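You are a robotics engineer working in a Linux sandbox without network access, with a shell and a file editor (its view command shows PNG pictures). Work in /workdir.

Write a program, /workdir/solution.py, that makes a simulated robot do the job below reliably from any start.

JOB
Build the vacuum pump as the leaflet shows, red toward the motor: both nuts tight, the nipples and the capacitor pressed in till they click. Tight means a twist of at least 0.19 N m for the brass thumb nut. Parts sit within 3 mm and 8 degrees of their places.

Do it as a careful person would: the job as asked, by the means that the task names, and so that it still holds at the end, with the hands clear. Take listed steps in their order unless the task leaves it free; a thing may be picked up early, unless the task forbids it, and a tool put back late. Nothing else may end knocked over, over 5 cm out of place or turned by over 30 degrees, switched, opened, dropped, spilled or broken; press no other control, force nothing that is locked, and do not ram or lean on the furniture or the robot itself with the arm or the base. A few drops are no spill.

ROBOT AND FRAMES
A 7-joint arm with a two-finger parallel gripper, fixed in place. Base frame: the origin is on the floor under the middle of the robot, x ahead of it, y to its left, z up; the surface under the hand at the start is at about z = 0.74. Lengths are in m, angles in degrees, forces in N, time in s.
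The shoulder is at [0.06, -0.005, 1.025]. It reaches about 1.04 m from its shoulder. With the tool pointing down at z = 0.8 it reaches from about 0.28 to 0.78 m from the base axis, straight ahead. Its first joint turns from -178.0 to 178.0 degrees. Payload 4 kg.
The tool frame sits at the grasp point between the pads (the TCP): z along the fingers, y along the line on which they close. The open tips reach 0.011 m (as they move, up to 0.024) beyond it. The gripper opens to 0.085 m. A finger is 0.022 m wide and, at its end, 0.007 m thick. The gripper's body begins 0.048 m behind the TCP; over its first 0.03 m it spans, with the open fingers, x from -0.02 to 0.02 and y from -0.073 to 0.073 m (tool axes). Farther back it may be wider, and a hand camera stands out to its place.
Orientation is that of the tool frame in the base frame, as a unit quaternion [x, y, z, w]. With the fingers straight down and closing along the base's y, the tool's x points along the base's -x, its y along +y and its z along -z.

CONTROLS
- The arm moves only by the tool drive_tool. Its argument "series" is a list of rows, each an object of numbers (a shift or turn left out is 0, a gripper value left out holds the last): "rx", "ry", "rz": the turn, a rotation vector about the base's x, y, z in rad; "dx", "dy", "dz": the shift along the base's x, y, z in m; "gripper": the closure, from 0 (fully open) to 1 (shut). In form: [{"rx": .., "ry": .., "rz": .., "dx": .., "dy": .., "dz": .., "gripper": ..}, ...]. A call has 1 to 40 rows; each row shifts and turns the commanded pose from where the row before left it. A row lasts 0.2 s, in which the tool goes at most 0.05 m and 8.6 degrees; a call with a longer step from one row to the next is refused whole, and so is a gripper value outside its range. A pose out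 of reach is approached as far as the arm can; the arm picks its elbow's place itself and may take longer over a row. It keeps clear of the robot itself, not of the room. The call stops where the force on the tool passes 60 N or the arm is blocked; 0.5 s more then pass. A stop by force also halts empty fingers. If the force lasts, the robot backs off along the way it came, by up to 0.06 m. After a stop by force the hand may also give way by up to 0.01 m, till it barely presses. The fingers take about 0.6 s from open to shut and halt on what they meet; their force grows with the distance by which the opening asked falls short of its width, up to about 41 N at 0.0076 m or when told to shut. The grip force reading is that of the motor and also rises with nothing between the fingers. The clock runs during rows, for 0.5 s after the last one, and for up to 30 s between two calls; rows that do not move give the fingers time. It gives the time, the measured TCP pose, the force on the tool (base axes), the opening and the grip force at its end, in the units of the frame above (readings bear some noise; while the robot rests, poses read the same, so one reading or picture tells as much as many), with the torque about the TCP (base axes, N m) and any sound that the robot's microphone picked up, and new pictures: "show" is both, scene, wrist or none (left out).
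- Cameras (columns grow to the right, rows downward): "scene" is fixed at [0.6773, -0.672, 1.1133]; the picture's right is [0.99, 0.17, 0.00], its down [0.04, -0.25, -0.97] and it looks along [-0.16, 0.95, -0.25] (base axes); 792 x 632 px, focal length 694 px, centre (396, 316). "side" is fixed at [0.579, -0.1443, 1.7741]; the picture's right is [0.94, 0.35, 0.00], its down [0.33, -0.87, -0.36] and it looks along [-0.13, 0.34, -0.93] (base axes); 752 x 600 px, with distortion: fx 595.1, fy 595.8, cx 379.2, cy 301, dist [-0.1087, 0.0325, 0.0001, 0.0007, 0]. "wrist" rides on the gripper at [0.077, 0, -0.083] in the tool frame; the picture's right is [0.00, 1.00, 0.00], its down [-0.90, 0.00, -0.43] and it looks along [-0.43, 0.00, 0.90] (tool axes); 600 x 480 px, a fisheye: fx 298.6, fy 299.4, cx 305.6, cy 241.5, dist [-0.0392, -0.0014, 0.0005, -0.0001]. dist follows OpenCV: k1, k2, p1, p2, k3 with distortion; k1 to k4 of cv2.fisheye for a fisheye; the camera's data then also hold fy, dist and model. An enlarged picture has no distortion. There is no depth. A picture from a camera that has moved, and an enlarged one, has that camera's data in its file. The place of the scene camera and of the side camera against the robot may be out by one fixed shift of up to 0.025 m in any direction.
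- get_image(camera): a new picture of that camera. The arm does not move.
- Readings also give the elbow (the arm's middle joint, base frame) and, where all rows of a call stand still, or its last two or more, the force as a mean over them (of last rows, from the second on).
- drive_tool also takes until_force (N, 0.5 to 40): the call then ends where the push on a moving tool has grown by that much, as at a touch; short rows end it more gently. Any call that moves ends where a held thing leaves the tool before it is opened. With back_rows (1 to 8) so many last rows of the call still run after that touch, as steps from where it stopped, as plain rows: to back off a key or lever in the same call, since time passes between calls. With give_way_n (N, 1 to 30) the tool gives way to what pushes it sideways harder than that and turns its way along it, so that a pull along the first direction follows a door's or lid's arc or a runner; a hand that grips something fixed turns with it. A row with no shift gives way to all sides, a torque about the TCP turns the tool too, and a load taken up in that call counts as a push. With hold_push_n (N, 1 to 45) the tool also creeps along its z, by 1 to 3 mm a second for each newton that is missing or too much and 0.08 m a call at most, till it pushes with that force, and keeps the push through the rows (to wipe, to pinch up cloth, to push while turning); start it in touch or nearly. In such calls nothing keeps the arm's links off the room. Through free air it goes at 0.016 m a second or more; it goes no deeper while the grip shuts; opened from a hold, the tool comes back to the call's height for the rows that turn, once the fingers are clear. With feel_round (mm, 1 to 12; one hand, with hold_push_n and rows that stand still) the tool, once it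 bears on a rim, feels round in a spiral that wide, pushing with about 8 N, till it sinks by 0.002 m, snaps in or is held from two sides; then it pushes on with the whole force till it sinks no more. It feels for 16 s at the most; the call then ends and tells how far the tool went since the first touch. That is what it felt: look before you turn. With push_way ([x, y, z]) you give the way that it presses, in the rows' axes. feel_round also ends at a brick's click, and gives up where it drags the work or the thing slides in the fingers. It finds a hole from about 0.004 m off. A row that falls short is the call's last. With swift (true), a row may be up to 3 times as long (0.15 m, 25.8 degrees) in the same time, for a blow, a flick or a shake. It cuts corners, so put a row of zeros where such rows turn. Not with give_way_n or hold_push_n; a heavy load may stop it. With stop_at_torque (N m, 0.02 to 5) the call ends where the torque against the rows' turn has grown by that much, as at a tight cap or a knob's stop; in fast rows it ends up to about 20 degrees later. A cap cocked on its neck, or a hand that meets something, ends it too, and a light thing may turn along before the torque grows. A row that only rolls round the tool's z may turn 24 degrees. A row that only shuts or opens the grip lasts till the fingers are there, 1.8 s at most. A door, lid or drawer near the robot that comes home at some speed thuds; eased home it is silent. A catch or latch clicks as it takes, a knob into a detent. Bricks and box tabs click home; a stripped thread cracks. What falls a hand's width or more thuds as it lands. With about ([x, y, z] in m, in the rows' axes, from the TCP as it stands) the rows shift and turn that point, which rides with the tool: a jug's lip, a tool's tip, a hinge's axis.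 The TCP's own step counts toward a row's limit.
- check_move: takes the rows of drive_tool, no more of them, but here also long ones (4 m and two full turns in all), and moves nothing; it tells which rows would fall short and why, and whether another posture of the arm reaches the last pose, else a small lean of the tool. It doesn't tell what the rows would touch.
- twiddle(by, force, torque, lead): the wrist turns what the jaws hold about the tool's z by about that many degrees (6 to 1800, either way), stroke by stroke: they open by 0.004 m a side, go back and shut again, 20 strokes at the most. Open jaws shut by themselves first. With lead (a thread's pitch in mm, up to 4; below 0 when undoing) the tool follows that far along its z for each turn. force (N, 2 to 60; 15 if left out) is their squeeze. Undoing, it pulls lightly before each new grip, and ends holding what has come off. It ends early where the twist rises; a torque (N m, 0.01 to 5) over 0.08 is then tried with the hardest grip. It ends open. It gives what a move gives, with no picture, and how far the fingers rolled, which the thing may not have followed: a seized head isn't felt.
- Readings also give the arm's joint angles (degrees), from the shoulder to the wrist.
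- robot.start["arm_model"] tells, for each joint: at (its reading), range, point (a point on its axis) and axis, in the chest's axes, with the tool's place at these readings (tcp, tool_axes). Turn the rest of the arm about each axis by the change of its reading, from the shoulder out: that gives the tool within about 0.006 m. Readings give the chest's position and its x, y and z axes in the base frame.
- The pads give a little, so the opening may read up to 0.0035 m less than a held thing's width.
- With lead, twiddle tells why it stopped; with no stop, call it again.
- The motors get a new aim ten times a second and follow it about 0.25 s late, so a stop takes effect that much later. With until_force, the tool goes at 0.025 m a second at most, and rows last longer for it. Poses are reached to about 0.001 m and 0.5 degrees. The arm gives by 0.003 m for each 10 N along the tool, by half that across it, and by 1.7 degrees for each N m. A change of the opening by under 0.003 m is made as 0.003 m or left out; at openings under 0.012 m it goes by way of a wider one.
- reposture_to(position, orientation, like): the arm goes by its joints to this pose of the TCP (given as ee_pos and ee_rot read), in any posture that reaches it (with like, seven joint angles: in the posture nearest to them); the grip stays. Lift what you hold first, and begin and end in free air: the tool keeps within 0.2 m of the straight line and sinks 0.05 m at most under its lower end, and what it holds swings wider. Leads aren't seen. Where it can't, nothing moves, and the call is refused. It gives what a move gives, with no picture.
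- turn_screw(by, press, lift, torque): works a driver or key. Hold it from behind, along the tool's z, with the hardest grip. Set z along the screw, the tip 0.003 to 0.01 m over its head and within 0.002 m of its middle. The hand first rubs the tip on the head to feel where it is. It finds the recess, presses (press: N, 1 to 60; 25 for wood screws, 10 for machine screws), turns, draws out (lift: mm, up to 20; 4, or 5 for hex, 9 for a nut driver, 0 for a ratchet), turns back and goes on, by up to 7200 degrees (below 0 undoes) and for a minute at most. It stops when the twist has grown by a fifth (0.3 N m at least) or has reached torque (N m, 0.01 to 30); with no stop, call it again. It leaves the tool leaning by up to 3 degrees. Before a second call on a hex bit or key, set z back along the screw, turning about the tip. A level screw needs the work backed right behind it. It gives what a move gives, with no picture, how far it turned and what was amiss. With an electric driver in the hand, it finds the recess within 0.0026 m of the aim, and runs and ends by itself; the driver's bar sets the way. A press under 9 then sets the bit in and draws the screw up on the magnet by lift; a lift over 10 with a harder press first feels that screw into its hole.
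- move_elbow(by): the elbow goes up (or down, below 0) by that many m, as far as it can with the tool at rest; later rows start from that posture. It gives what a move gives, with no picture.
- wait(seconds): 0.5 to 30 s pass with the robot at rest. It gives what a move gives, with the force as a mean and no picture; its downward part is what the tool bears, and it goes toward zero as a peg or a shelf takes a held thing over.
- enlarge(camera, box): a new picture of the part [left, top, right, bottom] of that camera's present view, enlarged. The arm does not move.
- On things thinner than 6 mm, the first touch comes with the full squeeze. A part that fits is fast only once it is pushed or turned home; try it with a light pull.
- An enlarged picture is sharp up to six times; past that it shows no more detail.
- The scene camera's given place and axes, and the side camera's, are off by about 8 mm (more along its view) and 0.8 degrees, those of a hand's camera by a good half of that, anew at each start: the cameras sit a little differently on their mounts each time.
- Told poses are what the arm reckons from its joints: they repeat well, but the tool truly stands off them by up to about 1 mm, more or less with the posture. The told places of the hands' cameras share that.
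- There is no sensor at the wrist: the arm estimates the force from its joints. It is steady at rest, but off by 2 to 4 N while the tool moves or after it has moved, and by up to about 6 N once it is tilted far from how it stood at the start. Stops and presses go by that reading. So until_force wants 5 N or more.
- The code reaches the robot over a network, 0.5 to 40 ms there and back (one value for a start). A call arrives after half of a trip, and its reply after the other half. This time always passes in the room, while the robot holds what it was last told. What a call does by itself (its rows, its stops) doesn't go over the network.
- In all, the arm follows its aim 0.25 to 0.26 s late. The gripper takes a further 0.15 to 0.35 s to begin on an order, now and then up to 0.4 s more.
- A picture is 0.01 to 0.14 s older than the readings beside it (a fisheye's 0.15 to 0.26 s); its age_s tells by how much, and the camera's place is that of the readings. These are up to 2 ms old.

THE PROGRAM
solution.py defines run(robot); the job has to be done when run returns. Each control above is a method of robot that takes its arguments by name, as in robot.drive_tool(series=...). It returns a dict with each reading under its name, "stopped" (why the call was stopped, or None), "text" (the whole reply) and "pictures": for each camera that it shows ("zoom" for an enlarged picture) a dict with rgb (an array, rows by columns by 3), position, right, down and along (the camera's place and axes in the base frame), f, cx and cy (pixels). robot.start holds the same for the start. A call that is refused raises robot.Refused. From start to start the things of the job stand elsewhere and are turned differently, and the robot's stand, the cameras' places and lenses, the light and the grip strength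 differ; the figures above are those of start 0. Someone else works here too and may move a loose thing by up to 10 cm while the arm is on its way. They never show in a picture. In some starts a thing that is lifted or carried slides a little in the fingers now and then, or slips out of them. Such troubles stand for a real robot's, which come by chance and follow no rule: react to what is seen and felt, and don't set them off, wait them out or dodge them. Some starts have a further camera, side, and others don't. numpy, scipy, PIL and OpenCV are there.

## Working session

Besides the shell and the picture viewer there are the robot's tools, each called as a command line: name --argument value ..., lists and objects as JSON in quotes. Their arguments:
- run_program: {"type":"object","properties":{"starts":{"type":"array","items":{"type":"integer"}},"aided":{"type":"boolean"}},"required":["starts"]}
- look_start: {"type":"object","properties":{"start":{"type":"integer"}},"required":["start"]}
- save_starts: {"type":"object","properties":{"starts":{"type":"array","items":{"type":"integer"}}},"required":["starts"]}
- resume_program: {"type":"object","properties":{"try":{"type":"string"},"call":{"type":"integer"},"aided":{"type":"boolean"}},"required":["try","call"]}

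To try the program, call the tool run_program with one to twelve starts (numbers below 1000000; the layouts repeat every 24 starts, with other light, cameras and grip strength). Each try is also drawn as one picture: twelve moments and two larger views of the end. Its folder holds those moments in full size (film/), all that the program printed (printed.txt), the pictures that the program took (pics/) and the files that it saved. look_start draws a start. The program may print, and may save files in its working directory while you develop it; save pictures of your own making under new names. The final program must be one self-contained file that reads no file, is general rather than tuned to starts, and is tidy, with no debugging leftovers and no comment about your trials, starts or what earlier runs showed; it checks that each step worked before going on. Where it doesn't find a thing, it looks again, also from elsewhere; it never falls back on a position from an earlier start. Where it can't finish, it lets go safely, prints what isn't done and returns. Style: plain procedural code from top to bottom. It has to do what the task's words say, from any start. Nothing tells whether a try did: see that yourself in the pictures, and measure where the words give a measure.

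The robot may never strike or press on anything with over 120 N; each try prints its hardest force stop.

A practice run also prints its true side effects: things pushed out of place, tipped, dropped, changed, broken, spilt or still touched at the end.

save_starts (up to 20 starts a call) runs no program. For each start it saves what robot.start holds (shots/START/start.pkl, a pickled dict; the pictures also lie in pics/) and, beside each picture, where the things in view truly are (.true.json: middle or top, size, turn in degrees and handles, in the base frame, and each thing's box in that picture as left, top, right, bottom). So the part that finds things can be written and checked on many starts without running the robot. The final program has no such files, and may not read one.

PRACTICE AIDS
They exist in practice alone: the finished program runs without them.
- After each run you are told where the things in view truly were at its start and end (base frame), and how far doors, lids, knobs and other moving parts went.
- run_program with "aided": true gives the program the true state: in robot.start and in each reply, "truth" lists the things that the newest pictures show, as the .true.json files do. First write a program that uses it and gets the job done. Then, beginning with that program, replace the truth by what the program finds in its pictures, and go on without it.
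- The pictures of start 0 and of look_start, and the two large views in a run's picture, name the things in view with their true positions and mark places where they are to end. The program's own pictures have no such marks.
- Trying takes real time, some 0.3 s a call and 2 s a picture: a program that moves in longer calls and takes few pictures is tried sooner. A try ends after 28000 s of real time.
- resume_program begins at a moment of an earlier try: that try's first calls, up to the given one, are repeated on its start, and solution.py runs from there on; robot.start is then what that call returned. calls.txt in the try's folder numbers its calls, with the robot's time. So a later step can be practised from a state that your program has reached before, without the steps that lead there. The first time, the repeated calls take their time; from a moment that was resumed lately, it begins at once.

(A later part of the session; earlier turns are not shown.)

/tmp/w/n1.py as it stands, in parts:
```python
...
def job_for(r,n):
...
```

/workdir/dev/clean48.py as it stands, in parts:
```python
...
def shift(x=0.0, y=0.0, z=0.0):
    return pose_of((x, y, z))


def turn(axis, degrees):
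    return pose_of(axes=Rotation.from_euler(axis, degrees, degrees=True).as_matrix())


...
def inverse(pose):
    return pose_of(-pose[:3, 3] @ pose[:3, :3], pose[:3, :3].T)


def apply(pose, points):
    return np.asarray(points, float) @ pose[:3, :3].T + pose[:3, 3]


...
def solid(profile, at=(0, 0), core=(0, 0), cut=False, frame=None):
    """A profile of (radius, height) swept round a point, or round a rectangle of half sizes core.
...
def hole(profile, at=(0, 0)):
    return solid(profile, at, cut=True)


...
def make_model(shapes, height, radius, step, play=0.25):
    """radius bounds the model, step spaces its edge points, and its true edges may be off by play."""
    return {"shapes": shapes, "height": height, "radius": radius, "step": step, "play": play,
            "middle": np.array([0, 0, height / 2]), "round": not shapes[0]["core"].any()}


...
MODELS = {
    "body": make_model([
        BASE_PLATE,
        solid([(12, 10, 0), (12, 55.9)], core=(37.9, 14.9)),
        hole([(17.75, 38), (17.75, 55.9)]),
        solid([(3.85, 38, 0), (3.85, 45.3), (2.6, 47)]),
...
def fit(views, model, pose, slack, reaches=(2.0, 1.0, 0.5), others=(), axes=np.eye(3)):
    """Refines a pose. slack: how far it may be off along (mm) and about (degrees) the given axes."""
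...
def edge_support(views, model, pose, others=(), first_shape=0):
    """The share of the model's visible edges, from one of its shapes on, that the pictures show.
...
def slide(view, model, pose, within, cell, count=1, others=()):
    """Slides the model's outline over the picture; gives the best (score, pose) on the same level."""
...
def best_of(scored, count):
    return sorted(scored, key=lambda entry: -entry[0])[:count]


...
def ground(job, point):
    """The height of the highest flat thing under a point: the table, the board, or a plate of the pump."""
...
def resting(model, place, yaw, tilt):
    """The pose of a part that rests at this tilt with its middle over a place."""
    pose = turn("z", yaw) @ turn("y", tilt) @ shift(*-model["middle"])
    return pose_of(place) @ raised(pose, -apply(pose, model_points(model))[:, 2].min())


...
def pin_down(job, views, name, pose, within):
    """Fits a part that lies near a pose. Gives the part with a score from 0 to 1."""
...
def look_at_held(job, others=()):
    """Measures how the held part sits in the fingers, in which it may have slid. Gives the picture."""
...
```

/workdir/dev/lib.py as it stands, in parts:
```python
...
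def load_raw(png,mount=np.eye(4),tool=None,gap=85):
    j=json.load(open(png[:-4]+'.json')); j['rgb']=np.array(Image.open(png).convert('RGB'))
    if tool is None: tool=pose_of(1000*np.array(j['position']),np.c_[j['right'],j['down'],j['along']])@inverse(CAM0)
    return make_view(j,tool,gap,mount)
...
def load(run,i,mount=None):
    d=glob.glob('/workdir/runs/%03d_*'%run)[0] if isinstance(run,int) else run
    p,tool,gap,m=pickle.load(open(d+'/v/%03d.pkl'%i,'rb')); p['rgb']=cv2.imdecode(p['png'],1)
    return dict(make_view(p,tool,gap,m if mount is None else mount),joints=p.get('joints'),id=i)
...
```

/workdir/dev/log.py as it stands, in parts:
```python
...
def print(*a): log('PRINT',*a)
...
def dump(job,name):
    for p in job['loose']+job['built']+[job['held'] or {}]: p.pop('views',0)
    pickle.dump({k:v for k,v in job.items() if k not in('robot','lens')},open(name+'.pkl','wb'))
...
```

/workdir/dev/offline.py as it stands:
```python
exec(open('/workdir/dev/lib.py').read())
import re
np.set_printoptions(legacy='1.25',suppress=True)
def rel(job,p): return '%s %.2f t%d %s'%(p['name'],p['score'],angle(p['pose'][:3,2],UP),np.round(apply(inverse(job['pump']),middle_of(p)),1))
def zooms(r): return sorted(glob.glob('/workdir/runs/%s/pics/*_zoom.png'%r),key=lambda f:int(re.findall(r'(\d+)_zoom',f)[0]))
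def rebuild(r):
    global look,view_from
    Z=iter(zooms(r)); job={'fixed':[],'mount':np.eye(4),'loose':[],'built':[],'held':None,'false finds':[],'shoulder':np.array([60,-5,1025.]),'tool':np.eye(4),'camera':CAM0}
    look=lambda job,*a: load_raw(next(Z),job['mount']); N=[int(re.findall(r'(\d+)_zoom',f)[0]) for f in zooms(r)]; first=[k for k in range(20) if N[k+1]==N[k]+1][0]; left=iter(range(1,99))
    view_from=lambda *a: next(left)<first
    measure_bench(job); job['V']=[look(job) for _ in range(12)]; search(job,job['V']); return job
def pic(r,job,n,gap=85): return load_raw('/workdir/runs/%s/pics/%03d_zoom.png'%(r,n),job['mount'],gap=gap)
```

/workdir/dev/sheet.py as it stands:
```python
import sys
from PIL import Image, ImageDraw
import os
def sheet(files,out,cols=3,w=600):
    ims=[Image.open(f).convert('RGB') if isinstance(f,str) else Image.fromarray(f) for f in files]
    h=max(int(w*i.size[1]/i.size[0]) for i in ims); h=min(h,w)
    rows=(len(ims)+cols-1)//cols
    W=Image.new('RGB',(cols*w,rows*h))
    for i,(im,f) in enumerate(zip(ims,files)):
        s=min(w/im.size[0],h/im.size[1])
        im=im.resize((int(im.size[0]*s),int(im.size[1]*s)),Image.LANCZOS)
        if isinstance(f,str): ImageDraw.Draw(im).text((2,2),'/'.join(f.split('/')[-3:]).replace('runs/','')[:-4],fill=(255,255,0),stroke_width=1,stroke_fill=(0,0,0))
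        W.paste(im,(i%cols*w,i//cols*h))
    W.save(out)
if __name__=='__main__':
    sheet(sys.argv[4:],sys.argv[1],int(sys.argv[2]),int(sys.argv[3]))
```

View /tmp/w/valves.png

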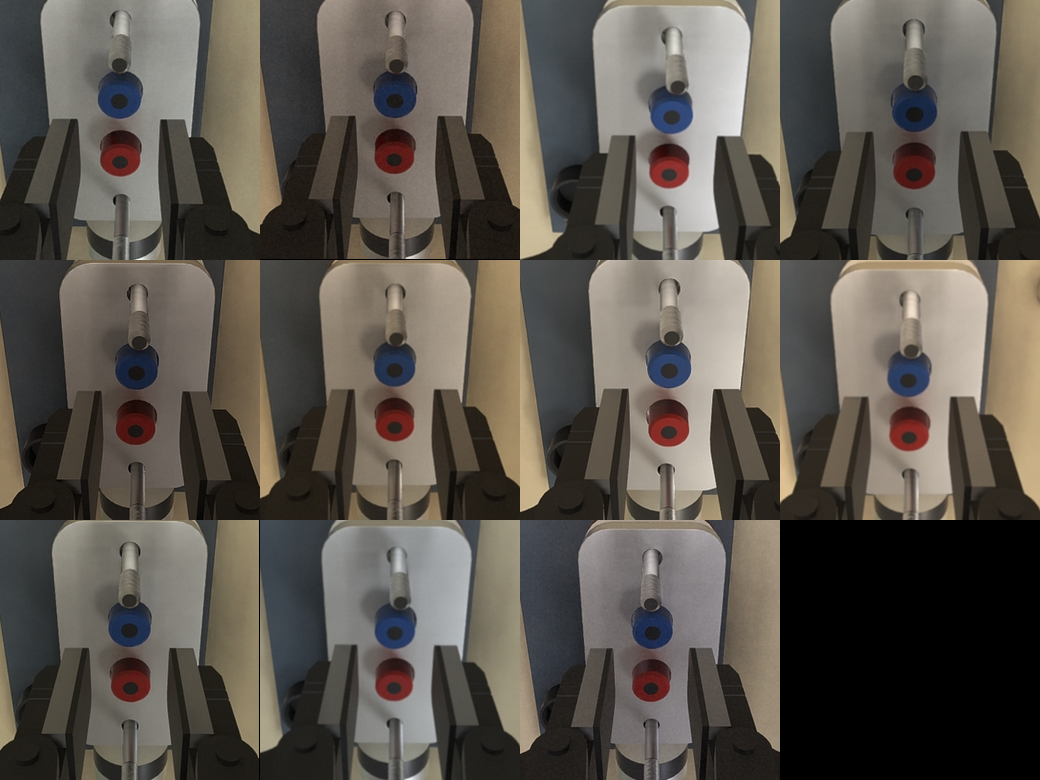

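View /tmp/w/ends.png

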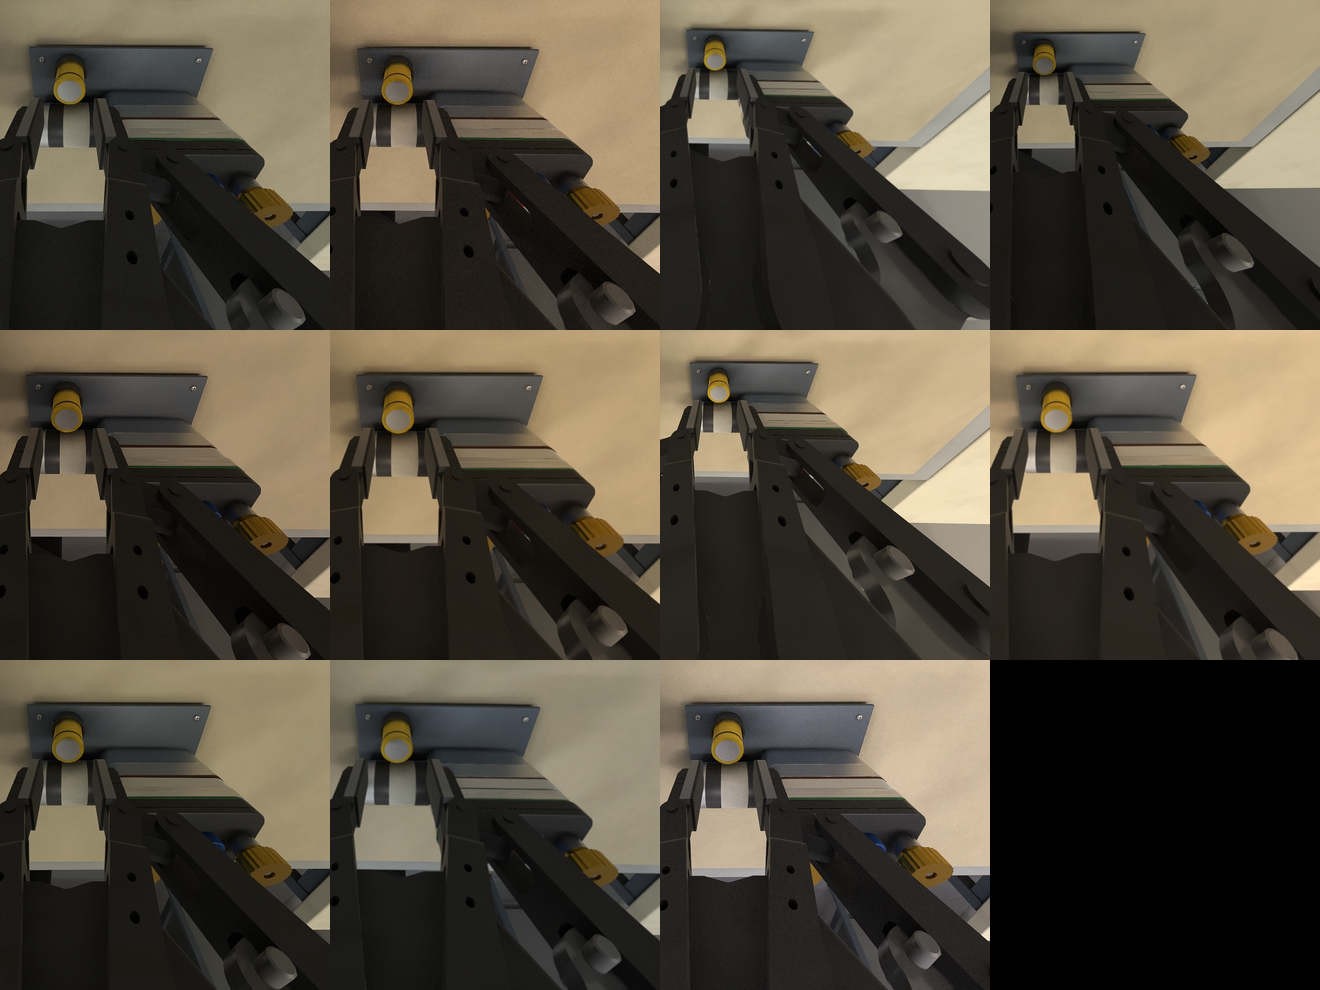

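```bash
cd /workdir && cat dev/lib.py dev/log.py dev/verify.py; head -c 1500 runs/049_start434/calls.txt; ls runs | tail -30; ls runs/049_start434/pics | head
```

```text
import glob,json,os,sys,time,pickle
from PIL import Image
for _f in sorted(glob.glob('/workdir/src/*.py')): exec(compile(open(_f).read(),_f,'exec'))
sys.path.insert(0,'/workdir/dev')
from sheet import sheet
CAM0=pose_of((76.4,0.9,-83),np.c_[[0,1,0],[-.9026,0,-.4305],[-.4305,0,.9026]])
def load_raw(png,mount=np.eye(4),tool=None,gap=85):
    j=json.load(open(png[:-4]+'.json')); j['rgb']=np.array(Image.open(png).convert('RGB'))
    if tool is None: tool=pose_of(1000*np.array(j['position']),np.c_[j['right'],j['down'],j['along']])@inverse(CAM0)
    return make_view(j,tool,gap,mount)
def overlay(view,items,scale=1,others=(),gain=1.0):
    im=np.clip(view['rgb']*gain,0,255).astype(np.uint8)
    if scale!=1: im=cv2.resize(im,None,fx=scale,fy=scale,interpolation=cv2.INTER_CUBIC)
    im=np.ascontiguousarray(im)
    for model,pose in items:
        p,t,n=edges_in_view(view,model,pose,others)
        for u in (project(view,apply(pose,p))+.5)*scale-.5:
            cv2.circle(im,(int(u[0]*16),int(u[1]*16)),14,(0,255,0),-1,cv2.LINE_AA,4)
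    return im
def six(T): return np.round(np.r_[T[:3,3],np.degrees(Rotation.from_matrix(T[:3,:3]).as_rotvec())],2)
np.set_printoptions(suppress=True,linewidth=160)
def ring_report(pairs,model,reach=.8,xy=False):
    acc={}
    for view,pose in pairs:
        p,t,n=edges_in_view(view,model,pose)
        px,nr=edge_pixels(view,pose,p,t); span=max(3,reach/mm_per_pixel(view,pose[:3,3]))
        pl,w=find_steps(view,px,nr,span); R=pixel_rates(view,apply(pose,p),nr,pose)[:,:3]
        for k in np.unique(n):
            m=n==k; sh=model['shapes'][k//100]; F=np.eye(4) if sh['frame'] is None else sh['frame']
            l=apply(inverse(F),p[m]); d=l[:,:2]-sh['at']; o=unit(np.c_[d-np.clip(d,-sh['core'],sh['core']),np.zeros(m.sum())])
            r=R[m]@F[:3,:3]
            acc.setdefault(k,[]).append((np.c_[(r*o).sum(1),r[:,2],r[:,0],r[:,1]],pl[m],w[m],np.full(m.sum(),span)))
    for k,v in sorted(acc.items()):
        J,pl,w,sp=map(np.concatenate,zip(*v))
        c=solve_steps(J,pl,w,sp,np.array([.1,.1]+[.1 if xy else 1e6]*2),np.zeros(4))
        off,wt=nearest_steps(pl,w,J@c,2.0)
        pr=model['shapes'][k//100]['profile'][k%50]
        print('  %4d n=%4d r %.2f->%.2f z %.2f->%.2f'%(k,len(J),pr[0],pr[0]+c[0],pr[1],pr[1]+c[1]),np.round(c[2:],2) if xy else '','support %.2f'%wt.mean())
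def load(run,i,mount=None):
    d=glob.glob('/workdir/runs/%03d_*'%run)[0] if isinstance(run,int) else run
    p,tool,gap,m=pickle.load(open(d+'/v/%03d.pkl'%i,'rb')); p['rgb']=cv2.imdecode(p['png'],1)
    return dict(make_view(p,tool,gap,m if mount is None else mount),joints=p.get('joints'),id=i)
def outline_all(model,eye):
    global inside
    keep=inside; inside=lambda s,p,m=0: np.zeros(p.shape[:-1],bool)
    try: return outline(model,eye)
    finally: inside=keep
def shape_fit(build,par,groups,reaches=(2,1.5,1,.7,.5,.5),vs=(.4,.1),slack=(3,3,3,.2,.2,3),mount=None,ps=3):
    """groups: list of [views,pose]"""
    keys=list(par); nv=sum(len(g[0]) for g in groups); K=len(keys); G=len(groups)
    N=K+6+6*G+6*nv; D=np.zeros((nv,6))
    st=np.r_[[1/ps**2]*K,[1/25]*3+[3000]*3 if mount is not None else [1e12]*6,np.tile(1/np.r_[slack[:3],np.radians(slack[3:])]**2,G),np.tile(30/np.r_[[vs[0]]*3,[np.radians(vs[1])]*3]**2,nv)]
    for reach in reaches:
        M=build(**par); Ms=[build(**{**par,k:par[k]+1e-5}) for k in keys]; found=[]; j=0
        for gi,(V,P0) in enumerate(groups):
          fr=pose_of(apply(P0,M['middle']))
          for v in V:
            P=fr@twist(D[j])@inverse(fr)@P0
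            eye=apply(inverse(P),v['camera'][:3,3]); pa,ta,na=outline_all(M,eye); pv,_,_=edges_in_view(v,M,P)
            S={tuple(x) for x in pv}; m=np.array([tuple(x) in S for x in pa])
            px,nr=edge_pixels(v,P,pa[m],ta[m]); span=max(3,reach/mm_per_pixel(v,fr[:3,3]))
            J=np.zeros((m.sum(),N))
            for k,Mk in enumerate(Ms):
                pk=outline_all(Mk,eye)[0]
                if len(pk)==len(pa): J[:,k]=((project(v,apply(P,pk[m]))-px)*nr).sum(1)/1e-5
            R=pixel_rates(v,apply(P,pa[m]),nr,fr)
            J[:,K:K+6]=-pixel_rates(v,apply(P,pa[m]),nr,v['tool'])
            J[:,K+6+6*gi:K+12+6*gi]=R; J[:,K+6+6*G+6*j:K+12+6*G+6*j]=R
            found.append((J,*find_steps(v,px,nr,span),np.full(m.sum(),span))); j+=1
        c=solve_steps(*map(np.concatenate,zip(*found)),st,np.r_[np.zeros(K+6+6*G),D.ravel()])
        for k,key in enumerate(keys): par[key]+=c[k]
        D+=c[K+6+6*G:].reshape(-1,6)
        for gi,g in enumerate(groups):
            fr=pose_of(apply(g[1],M['middle'])); g[1]=fr@twist(c[K+6+6*gi:K+12+6*gi])@inverse(fr)@g[1]
        if mount is not None:
            mount=twist(c[K:K+6])@mount
            for g in groups:
                for v in g[0]: v['camera']=v['tool']@mount@inverse(v['tool'])@v['told']
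    print({k:round(float(x),2) for k,x in par.items()},[six(g[1]) for g in groups],'viewdev',np.round(D[:,:3].std(0),2))
    return build(**par),mount,D
SHORT={'pump gasket':'gasket','pump head':'head','steel collar':'collar','brass thumb nut':'nut','red hose nipple':'red nipple','blue hose nipple':'blue nipple','motor capacitor':'capacitor','pump body':'body'}
def truth(s):
    T={}
    for f in glob.glob('/workdir/shots/%d/pics/000_*.true.json'%(s%24)):
        for t in json.load(open(f))['things']: T[(SHORT.get(t['name'],t['name']),tuple(t['centre']))]=t
    return [(k[0],1000*np.array(k[1]),t) for k,t in T.items()]
def crop(view,model,pose,size=300,others=(),draw=True,gain=1.0,margin=1.35):
    c=project(view,apply(pose,model['middle'])); h=model['radius']*margin/mm_per_pixel(view,pose[:3,3]); k=size/2/h
    v=dict(view,f=view['f']*k,centre=(view['centre']-c)*k+size/2)
    v['rgb']=cv2.warpAffine(view['rgb'],np.array([[k,0,size/2-c[0]*k],[0,k,size/2-c[1]*k]]),(size,size),flags=cv2.INTER_CUBIC)
    return overlay(v,[(model,pose)] if draw else [],1,others,gain)
log=lambda *a: print(*[np.round(x,2) if isinstance(x,(float,np.floating,np.ndarray)) else x for x in a])
note=lambda *a: None


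# ======== dev logging
import pickle,time,os,sys,traceback
np.set_printoptions(suppress=True,linewidth=250,legacy='1.25')
_mv=make_view; _N=[0]; _T0=time.time(); _C0=time.process_time(); _CL=[0]; _J=[0]; SKIP_NUTS=False; DEBUG=False; LIMIT=1400
def six(T): return np.round(np.r_[T[:3,3],np.degrees(Rotation.from_matrix(T[:3,:3]).as_rotvec())],2)
_print=print
def log(*a):
    with open('log.txt','a') as f: _print('[%.0f c%.0f v%d]'%(_CL[0],time.process_time()-_C0,_N[0]),*[np.round(x,2) if isinstance(x,(float,np.floating,np.ndarray)) else x for x in a],file=f)
def print(*a): log('PRINT',*a)
def make_view(picture,tool,gap,mount):
    v=_mv(picture,tool,gap,mount)
    _N[0]+=1; v['id']=_N[0]
    os.makedirs('v',exist_ok=True)
    p={k:x for k,x in picture.items() if k!='rgb'}; p['png']=cv2.imencode('.png',np.asarray(picture['rgb']),[cv2.IMWRITE_PNG_COMPRESSION,1])[1]
    p['joints']=_J[0]
    pickle.dump((p,tool,gap,mount),open('v/%03d.pkl'%_N[0],'wb'))
    return v
_kr=keep_readings
def keep_readings(job,reply):
    if SKIP_NUTS and reply['clock']>LIMIT: raise RuntimeError('too long')
    _kr(job,reply); _CL[0]=reply['clock']; _J[0]=job['joints']
    if (reply.get('stopped') and 'as much as was asked' not in reply['stopped']) or reply.get('heard'): log('  STOP',reply.get('stopped'),'|',reply.get('heard'),job['force'])
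    with open('replies.txt','a') as f: _print(reply.get('text'),'\n',file=f)
def dump(job,name):
    for p in job['loose']+job['built']+[job['held'] or {}]: p.pop('views',0)
    pickle.dump({k:v for k,v in job.items() if k not in('robot','lens')},open(name+'.pkl','wb'))
_NOTES=[]
def note(tag,name,views,pose,others=()):
    key=lambda m:[k for k in MODELS if MODELS[k] is m][0]
    _NOTES.append((tag,name,[v['id'] for v in views],pose.copy(),[(key(m),p) for m,p in others])); pickle.dump(_NOTES,open('notes.pkl','wb'))
_run=run
def run(robot):
    try: _run(robot)
    except Exception: log('CRASH',traceback.format_exc())
    log('END real %.0f'%(time.time()-_T0))

STRESS=0; _call=call; _DROPPED=set(); _RNG=[None]
def call(job,control,**a):
    h=job['held']
    if STRESS and control=='drive_tool' and h is not None and len(a)==1 and len(a['series'])>6 and len(job['built']) not in _DROPPED:
        _RNG[0]=_RNG[0] or np.random.default_rng(int(abs(job['mount'][0,3])*1e6)+int(STRESS*1000))
        if _RNG[0].random()<STRESS:
            _DROPPED.add(len(job['built'])); rows=a['series']; k=int(_RNG[0].integers(0,len(rows)-1))
            _call(job,control,series=rows[:k]+[dict(rows[k],gripper=1-(h['width']+6)/85)]+rows[k+1:k+3])
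            r=dict(_call(job,control,series=[{'gripper':min(1,1-(h['width']-9)/85)}])); r['stopped']='dropped'
            log(' STOP DROP',h['name'],k,len(rows),np.round(apply(inverse(job['pump']),job['tool'][:3,3]))); return r
    return _call(job,control,**a)

PROBE=False; OVER=0; ASIDE=3
def drop_over(job,tool):
    n=len(job['built'])
    if not OVER or n in _DROPPED: return
    _RNG[0]=_RNG[0] or np.random.default_rng(int(abs(job['mount'][0,3])*1e6)+int(OVER*1000)); _DROPPED.add(n)
    if n and _RNG[0].random()>OVER: return
    h=job['held']; d=np.r_[_RNG[0].normal(0,ASIDE/2,2),_RNG[0].uniform(0,8)]
    move(job,pose_of(d)@tool,step=4); open_to(job,h['width']+6); open_to(job,max(0,h['width']-9)) if not h['model']['round'] and False else None
    log(' STOP DROP',h['name'],d); job['last held']=job['tool'][:3,3]; job['held']=None
    raise Setback('it slipped out of the fingers')

FLIP={}; UPTO=99; KEEP=True
def overturn(job,name):
    if len(job['built'])>=UPTO: raise RuntimeError('enough')
    if name not in FLIP: return
    if not isinstance(FLIP[name],str):
        x,y,z,yaw,roll=FLIP[name]; p=fetch(job,name); s=seat_of(job,p,(0,0,60))
        t=job['pump']@shift(x,y,z)@turn('z',yaw)@turn('x',roll)@s
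        travel(job,raised(t,25)); look_at_held(job); t=job['pump']@shift(x,y,z)@turn('z',yaw)@turn('x',roll)@seat_of(job,p,(0,0,60))
        feel_to(job,t,8); let_go(job,8); rise(job,60); log(' STOP PLACED',name); open_to(job,60); look_round(job,t[:3,3],name); return
    p=locate(job,name); best=None; edge=FLIP[name]=='edge'
    for tool,w,c in grip_choices(p):
        sl=angle(tool[:3,2],-UP)
        if w!=44 and (sl<3 if edge else sl>44) and room_to_grip(job,p,tool,w,w+12)>2:
            c+=-3*sl+abs(wrap(heading(tool[:3,0])-heading(tool[:3,3]-job['shoulder'])))/15+100*abs((inverse(tool)@p['pose'])[1,0])
            if best is None or c<best[0]: best=(c,tool,w)
    if best is None: log(' STOP no flip',name); return
    take(job,p,best[1],best[2],best[2]+12)
    spots=[s for s in free_spots(job,p) if clearance(things_on_bench(job),pose_of(s),np.array([[0,0,5]]))>49]
    m=p['model']; ih=p['in_hand']
    hs=[hand_down(0,0,r) for r in(-88,88)] if edge else [min((hand_down(0,q) for q in(-62,62)),key=lambda h:(h@ih)[2,2])]
    for s,yaw,h in product(spots,range(0,360,30),hs):
        h=turn('z',heading(job['tool'][:3,0])+yaw)@h; mid=apply(h@ih,m['middle']); t=pose_of(s)@shift(-mid[0],-mid[1],(4 if edge else 1)-apply(h,carried_points(job))[:,2].min())@h
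        if room_to_grip(job,p,t,p['width'],p['width']+12)>15 and try_travel(job,raised(t,25)):
            feel_to(job,t,8); let_go(job,12); move(job,t@shift(z=-70),step=15); rise(job,60)
            log(' STOP FLIPPED',name,six(inverse(job['pump'])@p['pose']))
            a=p['pose'][:3,2]*(1,1,0); c=np.r_[(middle_of(p)+(0 if edge else 28)*unit(a))[:2],job['pump'][2,3]+8]
            if KEEP:
                V=look_twice(job,c,85,210); F=[]
                for y in (-8,0,8):
                    g=resting(m,(*c[:2],job['pump'][2,3]),heading(a)+y,180)
                    g=fit(V,m,best_of(sweep(V,m,[g],30,()),1)[0][1],(3,3,3,8,8,8),(4,3,2,1.2,.7)); F.append((edge_support(V,m,g),g))
                log(' STOP UNDER',best_of(F,1)[0][0],six(inverse(job['pump'])@best_of(F,1)[0][1])); note('under',name,V,best_of(F,1)[0][1])
                q=dict(p,pose=best_of(F,1)[0][1],score=.5); job['loose'].append(q); g=plan_grip(job,q)
                if g is None: log(' STOP no grip'); return
                take(job,q,*g); log(' STOP rest',next_rest(m,q['in_hand'])); put_down(job)
            else: open_to(job,60); look_round(job,c,name)
            return
    log(' STOP no spot'); put_down(job)

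FLIPS={}; _sj=start_job
def start_job(robot):
    if FLIPS: FLIP.update(FLIPS[min(FLIPS,key=lambda f:abs(f-robot.start['pictures']['wrist']['position'][1]))])
    return _sj(robot)
exec(open('/workdir/dev/offline.py').read())
P=eval(sys.argv[2]); A=[];B=[]
for s,(x,y) in P.items():
    r='%s_start%d'%(sys.argv[1],s)
    p=np.array([x,y,832.]); Z=zooms(r); N=[int(re.findall(r'(\d+)_zoom',f)[0]) for f in Z]
    pairs=[k for k in range(len(Z)-1) if N[k+1]==N[k]+1 and N[k]>150]
    for i,k in enumerate(pairs):
        v=load_raw(Z[k]); g=colour_map(v,'green'); n=len(g)
        if g[n//4:3*n//4,n//4:3*n//4].mean()>0.2: break
    v=load_raw(Z[pairs[i-1]+1]); c=project(v,p[None])[0]; s=50/mm_per_pixel(v,p)
    A.append(np.array(Image.open(Z[pairs[i-1]+1]).convert('RGB').crop((c[0]-s,c[1]-s,c[0]+s,c[1]+s))))
    B.append(np.array(Image.open(Z[-1]).convert('RGB')))
sheet(A,'/tmp/w/valves.png',4,260); sheet(B,'/tmp/w/ends.png',4,330)
1 8.9 s reposture_to
2 9.9 s wait
3 9.9 s enlarge
4 15.6 s drive_tool
5 16.6 s wait
6 16.6 s enlarge
7 21.4 s drive_tool
8 23.4 s move_elbow
9 24.4 s wait
10 24.4 s enlarge
11 26.9 s drive_tool
12 27.9 s wait
13 27.9 s enlarge
14 30.2 s drive_tool
15 31.2 s wait
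16 31.2 s enlarge
17 34.4 s drive_tool
18 35.4 s wait
19 35.4 s enlarge
20 38.1 s drive_tool
21 38.9 s move_elbow
22 39.9 s wait
23 39.9 s enlarge
24 42.9 s drive_tool
25 43.7 s move_elbow
26 44.7 s wait
27 44.7 s enlarge
28 48.5 s drive_tool
29 50.4 s move_elbow
30 51.4 s wait
31 51.4 s enlarge
32 53.5 s drive_tool
33 54.5 s wait
34 54.5 s enlarge
35 57.1 s drive_tool
36 58.1 s move_elbow
37 59.1 s wait
38 59.1 s enlarge
39 67.3 s drive_tool
40 68.0 s drive_tool
41 69.0 s wait
42 69.0 s enlarge
43 69.0 s enlarge
44 70.9 s drive_tool
45 71.6 s drive_tool
46 72.6 s wait
47 72.6 s enlarge
48 72.6 s enlarge
49 74.5 s drive_tool
50 75.2 s drive_tool
51 76.2 s wait
52 76.2 s enlarge
53 76.3 s enlarge
54 78.0 s drive_tool
55 78.7 s drive_tool
56 79.7 s wait
57 79.7 s enlarge
58 79.7 s enlarge
59 81.6 s drive_tool
60 82.3 s drive_tool
61 83.3 s wait
62 83.3 s enlarge
63 83.3 s enlarge
64 85.2 s drive_tool
65 85.9 s drive_tool
66 87.0 s wait
67 87.0 s enlarge
68 87.0 s enlarge
69 111.8 s drive_tool
70 112.8 s wait
71 112.8 s enlarge
72 114.5 s drive_tool
73 115.5 s wait
74 115.5 s enlarge
75 117.4 s drive_tool
76 118.9 s drive_tool
77 119.9 s wait
78 119.9 s enlarge
79 120.7 s drive_tool
80 122.4 s drive_tool
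81 123.5 s drive047_start406
047_start407
047_start408
047_start409
047_start410
047_start411
048_start412
048_start413
048_start414
048_start415
048_start416
048_start417
048_start418
048_start419
048_start420
048_start421
048_start422
048_start423
049_start424
049_start425
049_start426
049_start427
049_start428
049_start429
049_start430
049_start431
049_start432
049_start433
049_start434
049_start435
000_scene.json
000_scene.png
000_side.json
000_side.png
000_wrist.json
000_wrist.png
004_zoom.json
004_zoom.png
008_zoom.json
008_zoom.png
```

```bash
cd /workdir && cat > /tmp/w/n2.py <<'E'
exec(open('/workdir/dev/offline.py').read())
R=sorted(os.path.basename(d) for d in glob.glob('/workdir/runs/04[89]_*'))
def index(r):
    L=[l.split()[3] for l in open('/workdir/runs/%s/calls.txt'%r) if len(l.split())>3]
    k=-1; out=[]
    for i,c in enumerate(L):
        if c=='enlarge': k+=1
        if c=='twiddle' and (not out or out[-1]!=k): out.append(k)
    return out
if __name__=='__main__':
    A=[]
    for r in R:
        print(r,index(r),len(zooms(r)))
E
python3 /tmp/w/n2.py; ls /tmp/w/job_* 
```

```text
048_start412 [101, 110] 150
048_start413 [105, 114] 162
048_start414 [110, 119] 165
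048_start415 [107, 116] 160
048_start416 [109, 123] 167
048_start417 [103, 112] 166
048_start418 [107, 120] 164
048_start419 [108, 117] 174
048_start420 [124, 133] 181
048_start421 [105, 114] 160
048_start422 [105, 114] 154
048_start423 [105, 114] 154
049_start424 [125, 127, 154, 156] 212
049_start425 [119, 128] 168
049_start426 [101, 110] 164
049_start427 [104, 113] 157
049_start428 [117, 126] 166
049_start429 [106, 115] 155
049_start430 [103, 112] 152
049_start431 [118, 127] 175
049_start432 [105, 114] 154
049_start433 [103, 112] 183
049_start434 [108, 122] 252
049_start435 [101, 110] 154
/tmp/w/job_049_start434.pkl
```

```bash
cd /workdir && cat > /tmp/w/n3.py <<'E'
__name__='x'
exec(open('/tmp/w/n1.py').read())
R=sorted(os.path.basename(d) for d in glob.glob('/workdir/runs/04[89]_*'))
for r in R[int(sys.argv[1])::2]: job_for(r,10)
E
time (OMP_NUM_THREADS=1 python3 /tmp/w/n3.py 0 >/dev/null & OMP_NUM_THREADS=1 python3 /tmp/w/n3.py 1 > /dev/null; wait); ls /tmp/w/job_* | wc -l
cat > /tmp/w/n4.py <<'E'
__name__='x'
exec(open('/tmp/w/n2.py').read())
A=[]
for r in R:
    Z=zooms(r); I=index(r); I=[k for k in I if k+2 not in I]
    for k in I:
        im=np.array(Image.open(Z[k+1]).convert('RGB')); n=len(im); A.append(im[n//5:-n//5,n//5:-n//5])
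sheet(A,'/tmp/w/a.png',10,130)
E
python3 /tmp/w/n4.py
```

```text
24
real	0m41.807s
user	1m18.341s
sys	0m0.954s
```

View /tmp/w/a.png

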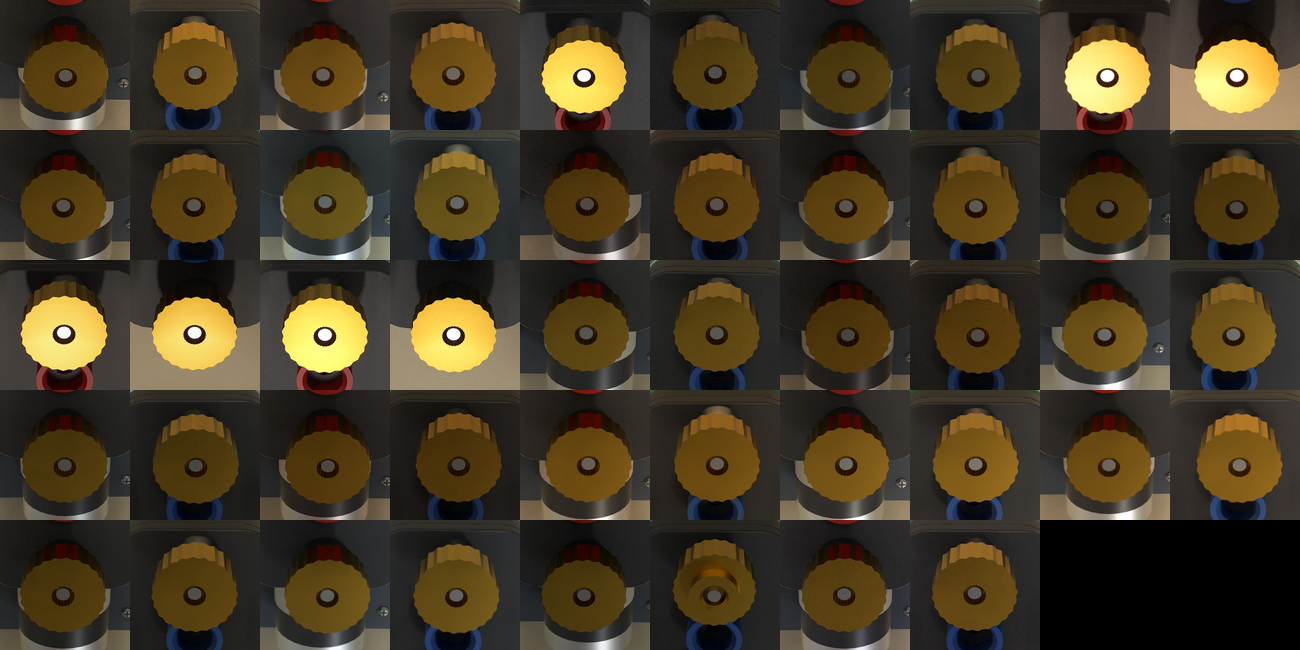

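```bash
cd /workdir && cat > /tmp/w/n5.py <<'E'
__name__='x'
exec(open('/tmp/w/n1.py').read()); exec(open('/tmp/w/n2.py').read().replace("exec(open('/workdir/dev/offline.py').read())",''))
log=lambda *a:None
out=[]
for r in R[int(sys.argv[1])::2]:
    Z=zooms(r); I=index(r); I=[k for k in I if k-2 not in I]
    for n,k in zip((10,11),I):
        job=job_for(r,n); L=lambda i,gap=36: load_raw(Z[i],job['mount'],gap=gap)
        # the hover picture is the last one taken low over the board
        h=[i for i in range(k-12,k) if L(i)['tool'][2,3]<job['pump'][2,3]+90][-1]
        V=[L(h-2),L(h-1)]; H=L(h); g=apply(H['tool'],(0,0,60))
        part=best_of([(p['score'],p) for p in [pin_down(job,V,'nut',resting(MODELS['nut'],(*g[:2],ground(job,g)),0,0),12)]],1)[0][1]
        pose=part['pose']; m=MODELS['nut']
        guess=best_of(slide(H,m,pose,5,.3)+[(0,pose)],1)[0][1]; hp=fit([H],m,guess,(2,2,.05,.05,.05,1),(1,.6,.4))
        F=L(h+1,23); part['in_hand']=inverse(H['tool']@shift(z=40))@hp; part['in_hand'][:2,3]=(inverse(H['tool']@shift(z=40))@pose)[0,3],0
        job['held']=part; job['tool']=F['tool']; look=lambda *a:F; s0=part['score']; look_at_held(job)
        out.append((r,n,'close',[h-2,h-1],36,pose)); out.append((r,n,'hover',[h],36,hp)); out.append((r,n,'held',[h+1],23,F['tool']@part['in_hand']))
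        print(r,n,k-h,round(s0,2),round(part['score'],2),flush=True)
pickle.dump(out,open('/tmp/w/nuts%s.pkl'%sys.argv[1],'wb'))
E
time (OMP_NUM_THREADS=1 python3 /tmp/w/n5.py 0 >/tmp/w/o0 2>&1 & OMP_NUM_THREADS=1 python3 /tmp/w/n5.py 1 > /tmp/w/o1 2>&1; wait); paste /tmp/w/o0 /tmp/w/o1
```

```text
048_start412 10 4 0.98 0.91	048_start413 10 4 0.95 0.87
048_start412 11 4 0.98 0.97	048_start413 11 4 0.98 0.91
048_start414 10 4 0.97 0.9	048_start415 10 4 0.98 0.91
048_start414 11 4 0.96 0.92	048_start415 11 4 0.97 0.95
048_start416 10 4 1.0 0.98	048_start417 10 4 0.94 0.9
048_start416 11 4 1.0 0.93	048_start417 11 4 0.9 0.97
048_start418 10 4 0.95 0.9	048_start419 10 4 0.98 0.92
048_start418 11 4 0.9 0.93	048_start419 11 4 0.98 0.96
048_start420 10 4 0.94 0.91	048_start421 10 4 0.97 0.9
048_start420 11 4 0.93 0.91	048_start421 11 4 0.83 0.95
048_start422 10 4 0.96 0.91	048_start423 10 4 0.87 0.94
048_start422 11 4 0.94 0.91	048_start423 11 4 0.77 0.93
049_start424 10 4 0.93 0.92	049_start425 10 4 0.99 0.92
049_start424 11 4 0.96 0.94	049_start425 11 4 0.97 0.95
049_start426 10 4 0.97 0.91	049_start427 10 4 0.95 0.87
049_start426 11 4 0.97 0.93	049_start427 11 4 0.94 0.94
049_start428 10 4 0.96 0.9	049_start429 10 4 0.97 0.91
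049_start428 11 4 0.93 0.92	049_start429 11 4 0.96 0.95
049_start430 10 4 0.92 0.91	049_start431 10 4 0.94 0.89
049_start430 11 4 0.96 0.9	049_start431 11 4 0.41 0.29
049_start432 10 4 0.94 0.91	049_start433 10 4 0.96 0.93
049_start432 11 4 0.93 0.93	049_start433 11 4 0.96 0.93
049_start434 10 4 0.85 0.93	049_start435 10 4 0.97 0.85
049_start434 11 4 0.88 0.82	049_start435 11 4 0.95 0.93
real	0m14.409s
user	0m27.518s
sys	0m0.447s
```

```bash
cd /workdir && cat > /tmp/w/n6.py <<'E'
__name__='x'
exec(open('/tmp/w/n1.py').read())
N=pickle.load(open('/tmp/w/nuts0.pkl','rb'))+pickle.load(open('/tmp/w/nuts1.pkl','rb')); N.sort(key=lambda e:e[:2])
m=make_model([solid([(12.3,4),(12.3,14)]), solid([(7.5,0),(7.5,4,0)]), hole([(4.3,0),(3.2,1.3,0),(3.2,14)])],14,14,.9,.4)
line={}
for r,n,tag,I,gap,pose in N:
    job=job_for(r,n); Z=zooms(r); V=[load_raw(Z[i],job['mount'],gap=gap) for i in I]
    res=[]
    for p in (pose,pose@shift(z=18)@turn('x',180)):
        p=fit(V,m,p,(2,2,2,3,3,3) if len(V)>1 else (1,1,1,2,2,2),(1.2,.8,.5))
        res+=[edge_support(V,m,p),edge_support(V,m,p,first_shape=1),edge_support(V,m,p,first_shape=2)]
    line.setdefault((r[-3:],n),[]).append(' '.join('%2d'%min(99,100*x) for x in res[:3])+' / '+' '.join('%2d'%min(99,100*x) for x in res[3:]))
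for k,v in line.items(): print(*k,'   |   '.join(v))
E
python3 /tmp/w/n6.py
```

```text
412 10 92 88 88 / 60 15 25   |   93 79 79 / 62 12 12   |   87 79 79 / 49 11  7
412 11 93 88 88 / 63 19 31   |   89 79 79 / 60 16 18   |   89 75 75 / 52  9  9
413 10 90 88 88 / 61 19 30   |   90 79 79 / 60 12 12   |   84 75 75 / 46  8  6
413 11 94 88 88 / 62 17 26   |   89 79 79 / 58 11  8   |   87 70 70 / 49  6  3
414 10 92 88 88 / 60 14 21   |   55 39 39 / 40 15 19   |   87 79 79 / 50  6  5
414 11 91 88 88 / 61 19 30   |   89 79 79 / 60 15 13   |   86 64 64 / 51  8  9
415 10 92 88 88 / 62 18 25   |   91 79 79 / 65 20 18   |   83 79 79 / 47  7  4
415 11 91 88 88 / 61 16 27   |   88 79 79 / 59 12  8   |   89 73 73 / 51  8  7
416 10 94 88 88 / 62 18 24   |   85 79 79 / 60 24 23   |   92 79 79 / 50  4  5
416 11 92 88 88 / 63 17 25   |   83 79 79 / 60 20 18   |   87 79 79 / 49  7  7
417 10 88 88 88 / 59 18 29   |   88 79 79 / 60 15 16   |   82 79 79 / 47  9  7
417 11 88 88 88 / 59 16 24   |   88 79 79 / 61 18 17   |   91 69 69 / 54  9  9
418 10 91 88 88 / 57 11 21   |   88 79 79 / 58 10  8   |   81 79 79 / 45  6  4
418 11 89 88 88 / 57 12 23   |   88 79 79 / 59 12 13   |   85 67 67 / 46  6  3
419 10 91 88 88 / 61 19 25   |   90 79 79 / 61 14 12   |   85 79 79 / 50 11  9
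419 11 91 88 88 / 63 20 28   |   89 79 79 / 62 16 13   |   90 71 71 / 53 10  9
420 10 90 88 88 / 59 12 21   |   88 79 79 / 60  9 13   |   86 79 79 / 47  5  2
420 11 90 88 88 / 58 12 21   |   92 79 79 / 60  7  8   |   85 69 69 / 47  4  2
421 10 91 88 88 / 59 13 24   |   88 79 79 / 57  8  4   |   82 79 79 / 45  4  3
421 11 83 88 88 / 55 14 25   |   90 79 79 / 59  7  7   |   87 67 67 / 50  4  5
422 10 92 88 88 / 60 13 22   |   89 79 79 / 57 11 11   |   85 79 79 / 45  5  7
422 11 85 88 88 / 56 12 24   |   87 79 79 / 56 11 14   |   82 79 79 / 47  8  2
423 10 88 88 88 / 59 16 27   |   89 79 79 / 63 20 17   |   90 79 79 / 48  5  6
423 11 81 84 84 / 57 18 26   |   89 79 79 / 62 19 23   |   88 79 79 / 47  6  7
424 10 88 88 88 / 60 17 26   |   90 79 79 / 61 13 17   |   86 79 79 / 47  7  5
424 11 92 88 88 / 62 16 23   |   92 79 79 / 59 11  9   |   87 74 74 / 50  8  3
425 10 94 88 88 / 63 19 30   |   88 79 79 / 59 15 16   |   86 79 79 / 50 10  8
425 11 90 88 88 / 60 18 26   |   89 79 79 / 59 14 10   |   87 71 71 / 51  9  9
426 10 92 88 88 / 59 13 22   |   90 79 79 / 57  5  3   |   83 79 79 / 45  8  5
426 11 90 88 88 / 57 13 25   |   93 79 79 / 62 13 14   |   85 75 75 / 47  6  3
427 10 90 88 88 / 58 12 25   |   92 79 79 / 60 11 12   |   82 79 79 / 45  8  3
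427 11 88 88 88 / 59 17 28   |   89 79 79 / 58 11 14   |   86 74 74 / 49  6  4
428 10 90 88 88 / 60 16 26   |   91 79 79 / 59  8  6   |   82 79 79 / 48  7  5
428 11 88 86 86 / 58 14 27   |   89 79 79 / 63 21 23   |   85 74 74 / 49  8  5
429 10 93 88 88 / 61 14 27   |   87 79 79 / 60 15 16   |   85 79 79 / 47  6  4
429 11 91 88 88 / 59 15 26   |   89 79 79 / 59 13  9   |   88 78 78 / 48  6  4
430 10 87 88 88 / 59 15 24   |   89 79 79 / 58  7  8   |   83 79 79 / 46  7  6
430 11 91 88 88 / 59 12 20   |   91 79 79 / 59  9 11   |   82 67 67 / 47  7  6
431 10 88 88 88 / 58 15 25   |   91 79 79 / 57  5  3   |   81 79 79 / 43  3  3
431 11 39  6  6 / 31 11 12   |   41 21 21 / 32 14 16   |   14  7  7 / 13 11  9
432 10 89 88 88 / 56 13 27   |   90 79 79 / 58  8 10   |   86 79 79 / 46  6  3
432 11 88 88 88 / 59 16 26   |   87 79 79 / 57 12 19   |   88 66 66 / 50  8  6
433 10 91 88 88 / 60 14 23   |   90 79 79 / 59  8  7   |   88 79 79 / 46  6  3
433 11 94 88 88 / 62 15 25   |   92 79 79 / 60  5  7   |   87 71 71 / 48  5  4
434 10 86 88 88 / 56  9  7   |   91 79 79 / 59  6  7   |   86 79 79 / 47  6  4
434 11 88 70 70 / 83 73 91   |   81 23 23 / 86 71 85   |   76 31 31 / 79 69 81
435 10 93 88 88 / 62 19 24   |   88 79 79 / 60 13 15   |   83 79 79 / 48 11  9
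435 11 89 88 88 / 59 14 24   |   83 79 79 / 58 17 18   |   88 69 69 / 52  9  8
```

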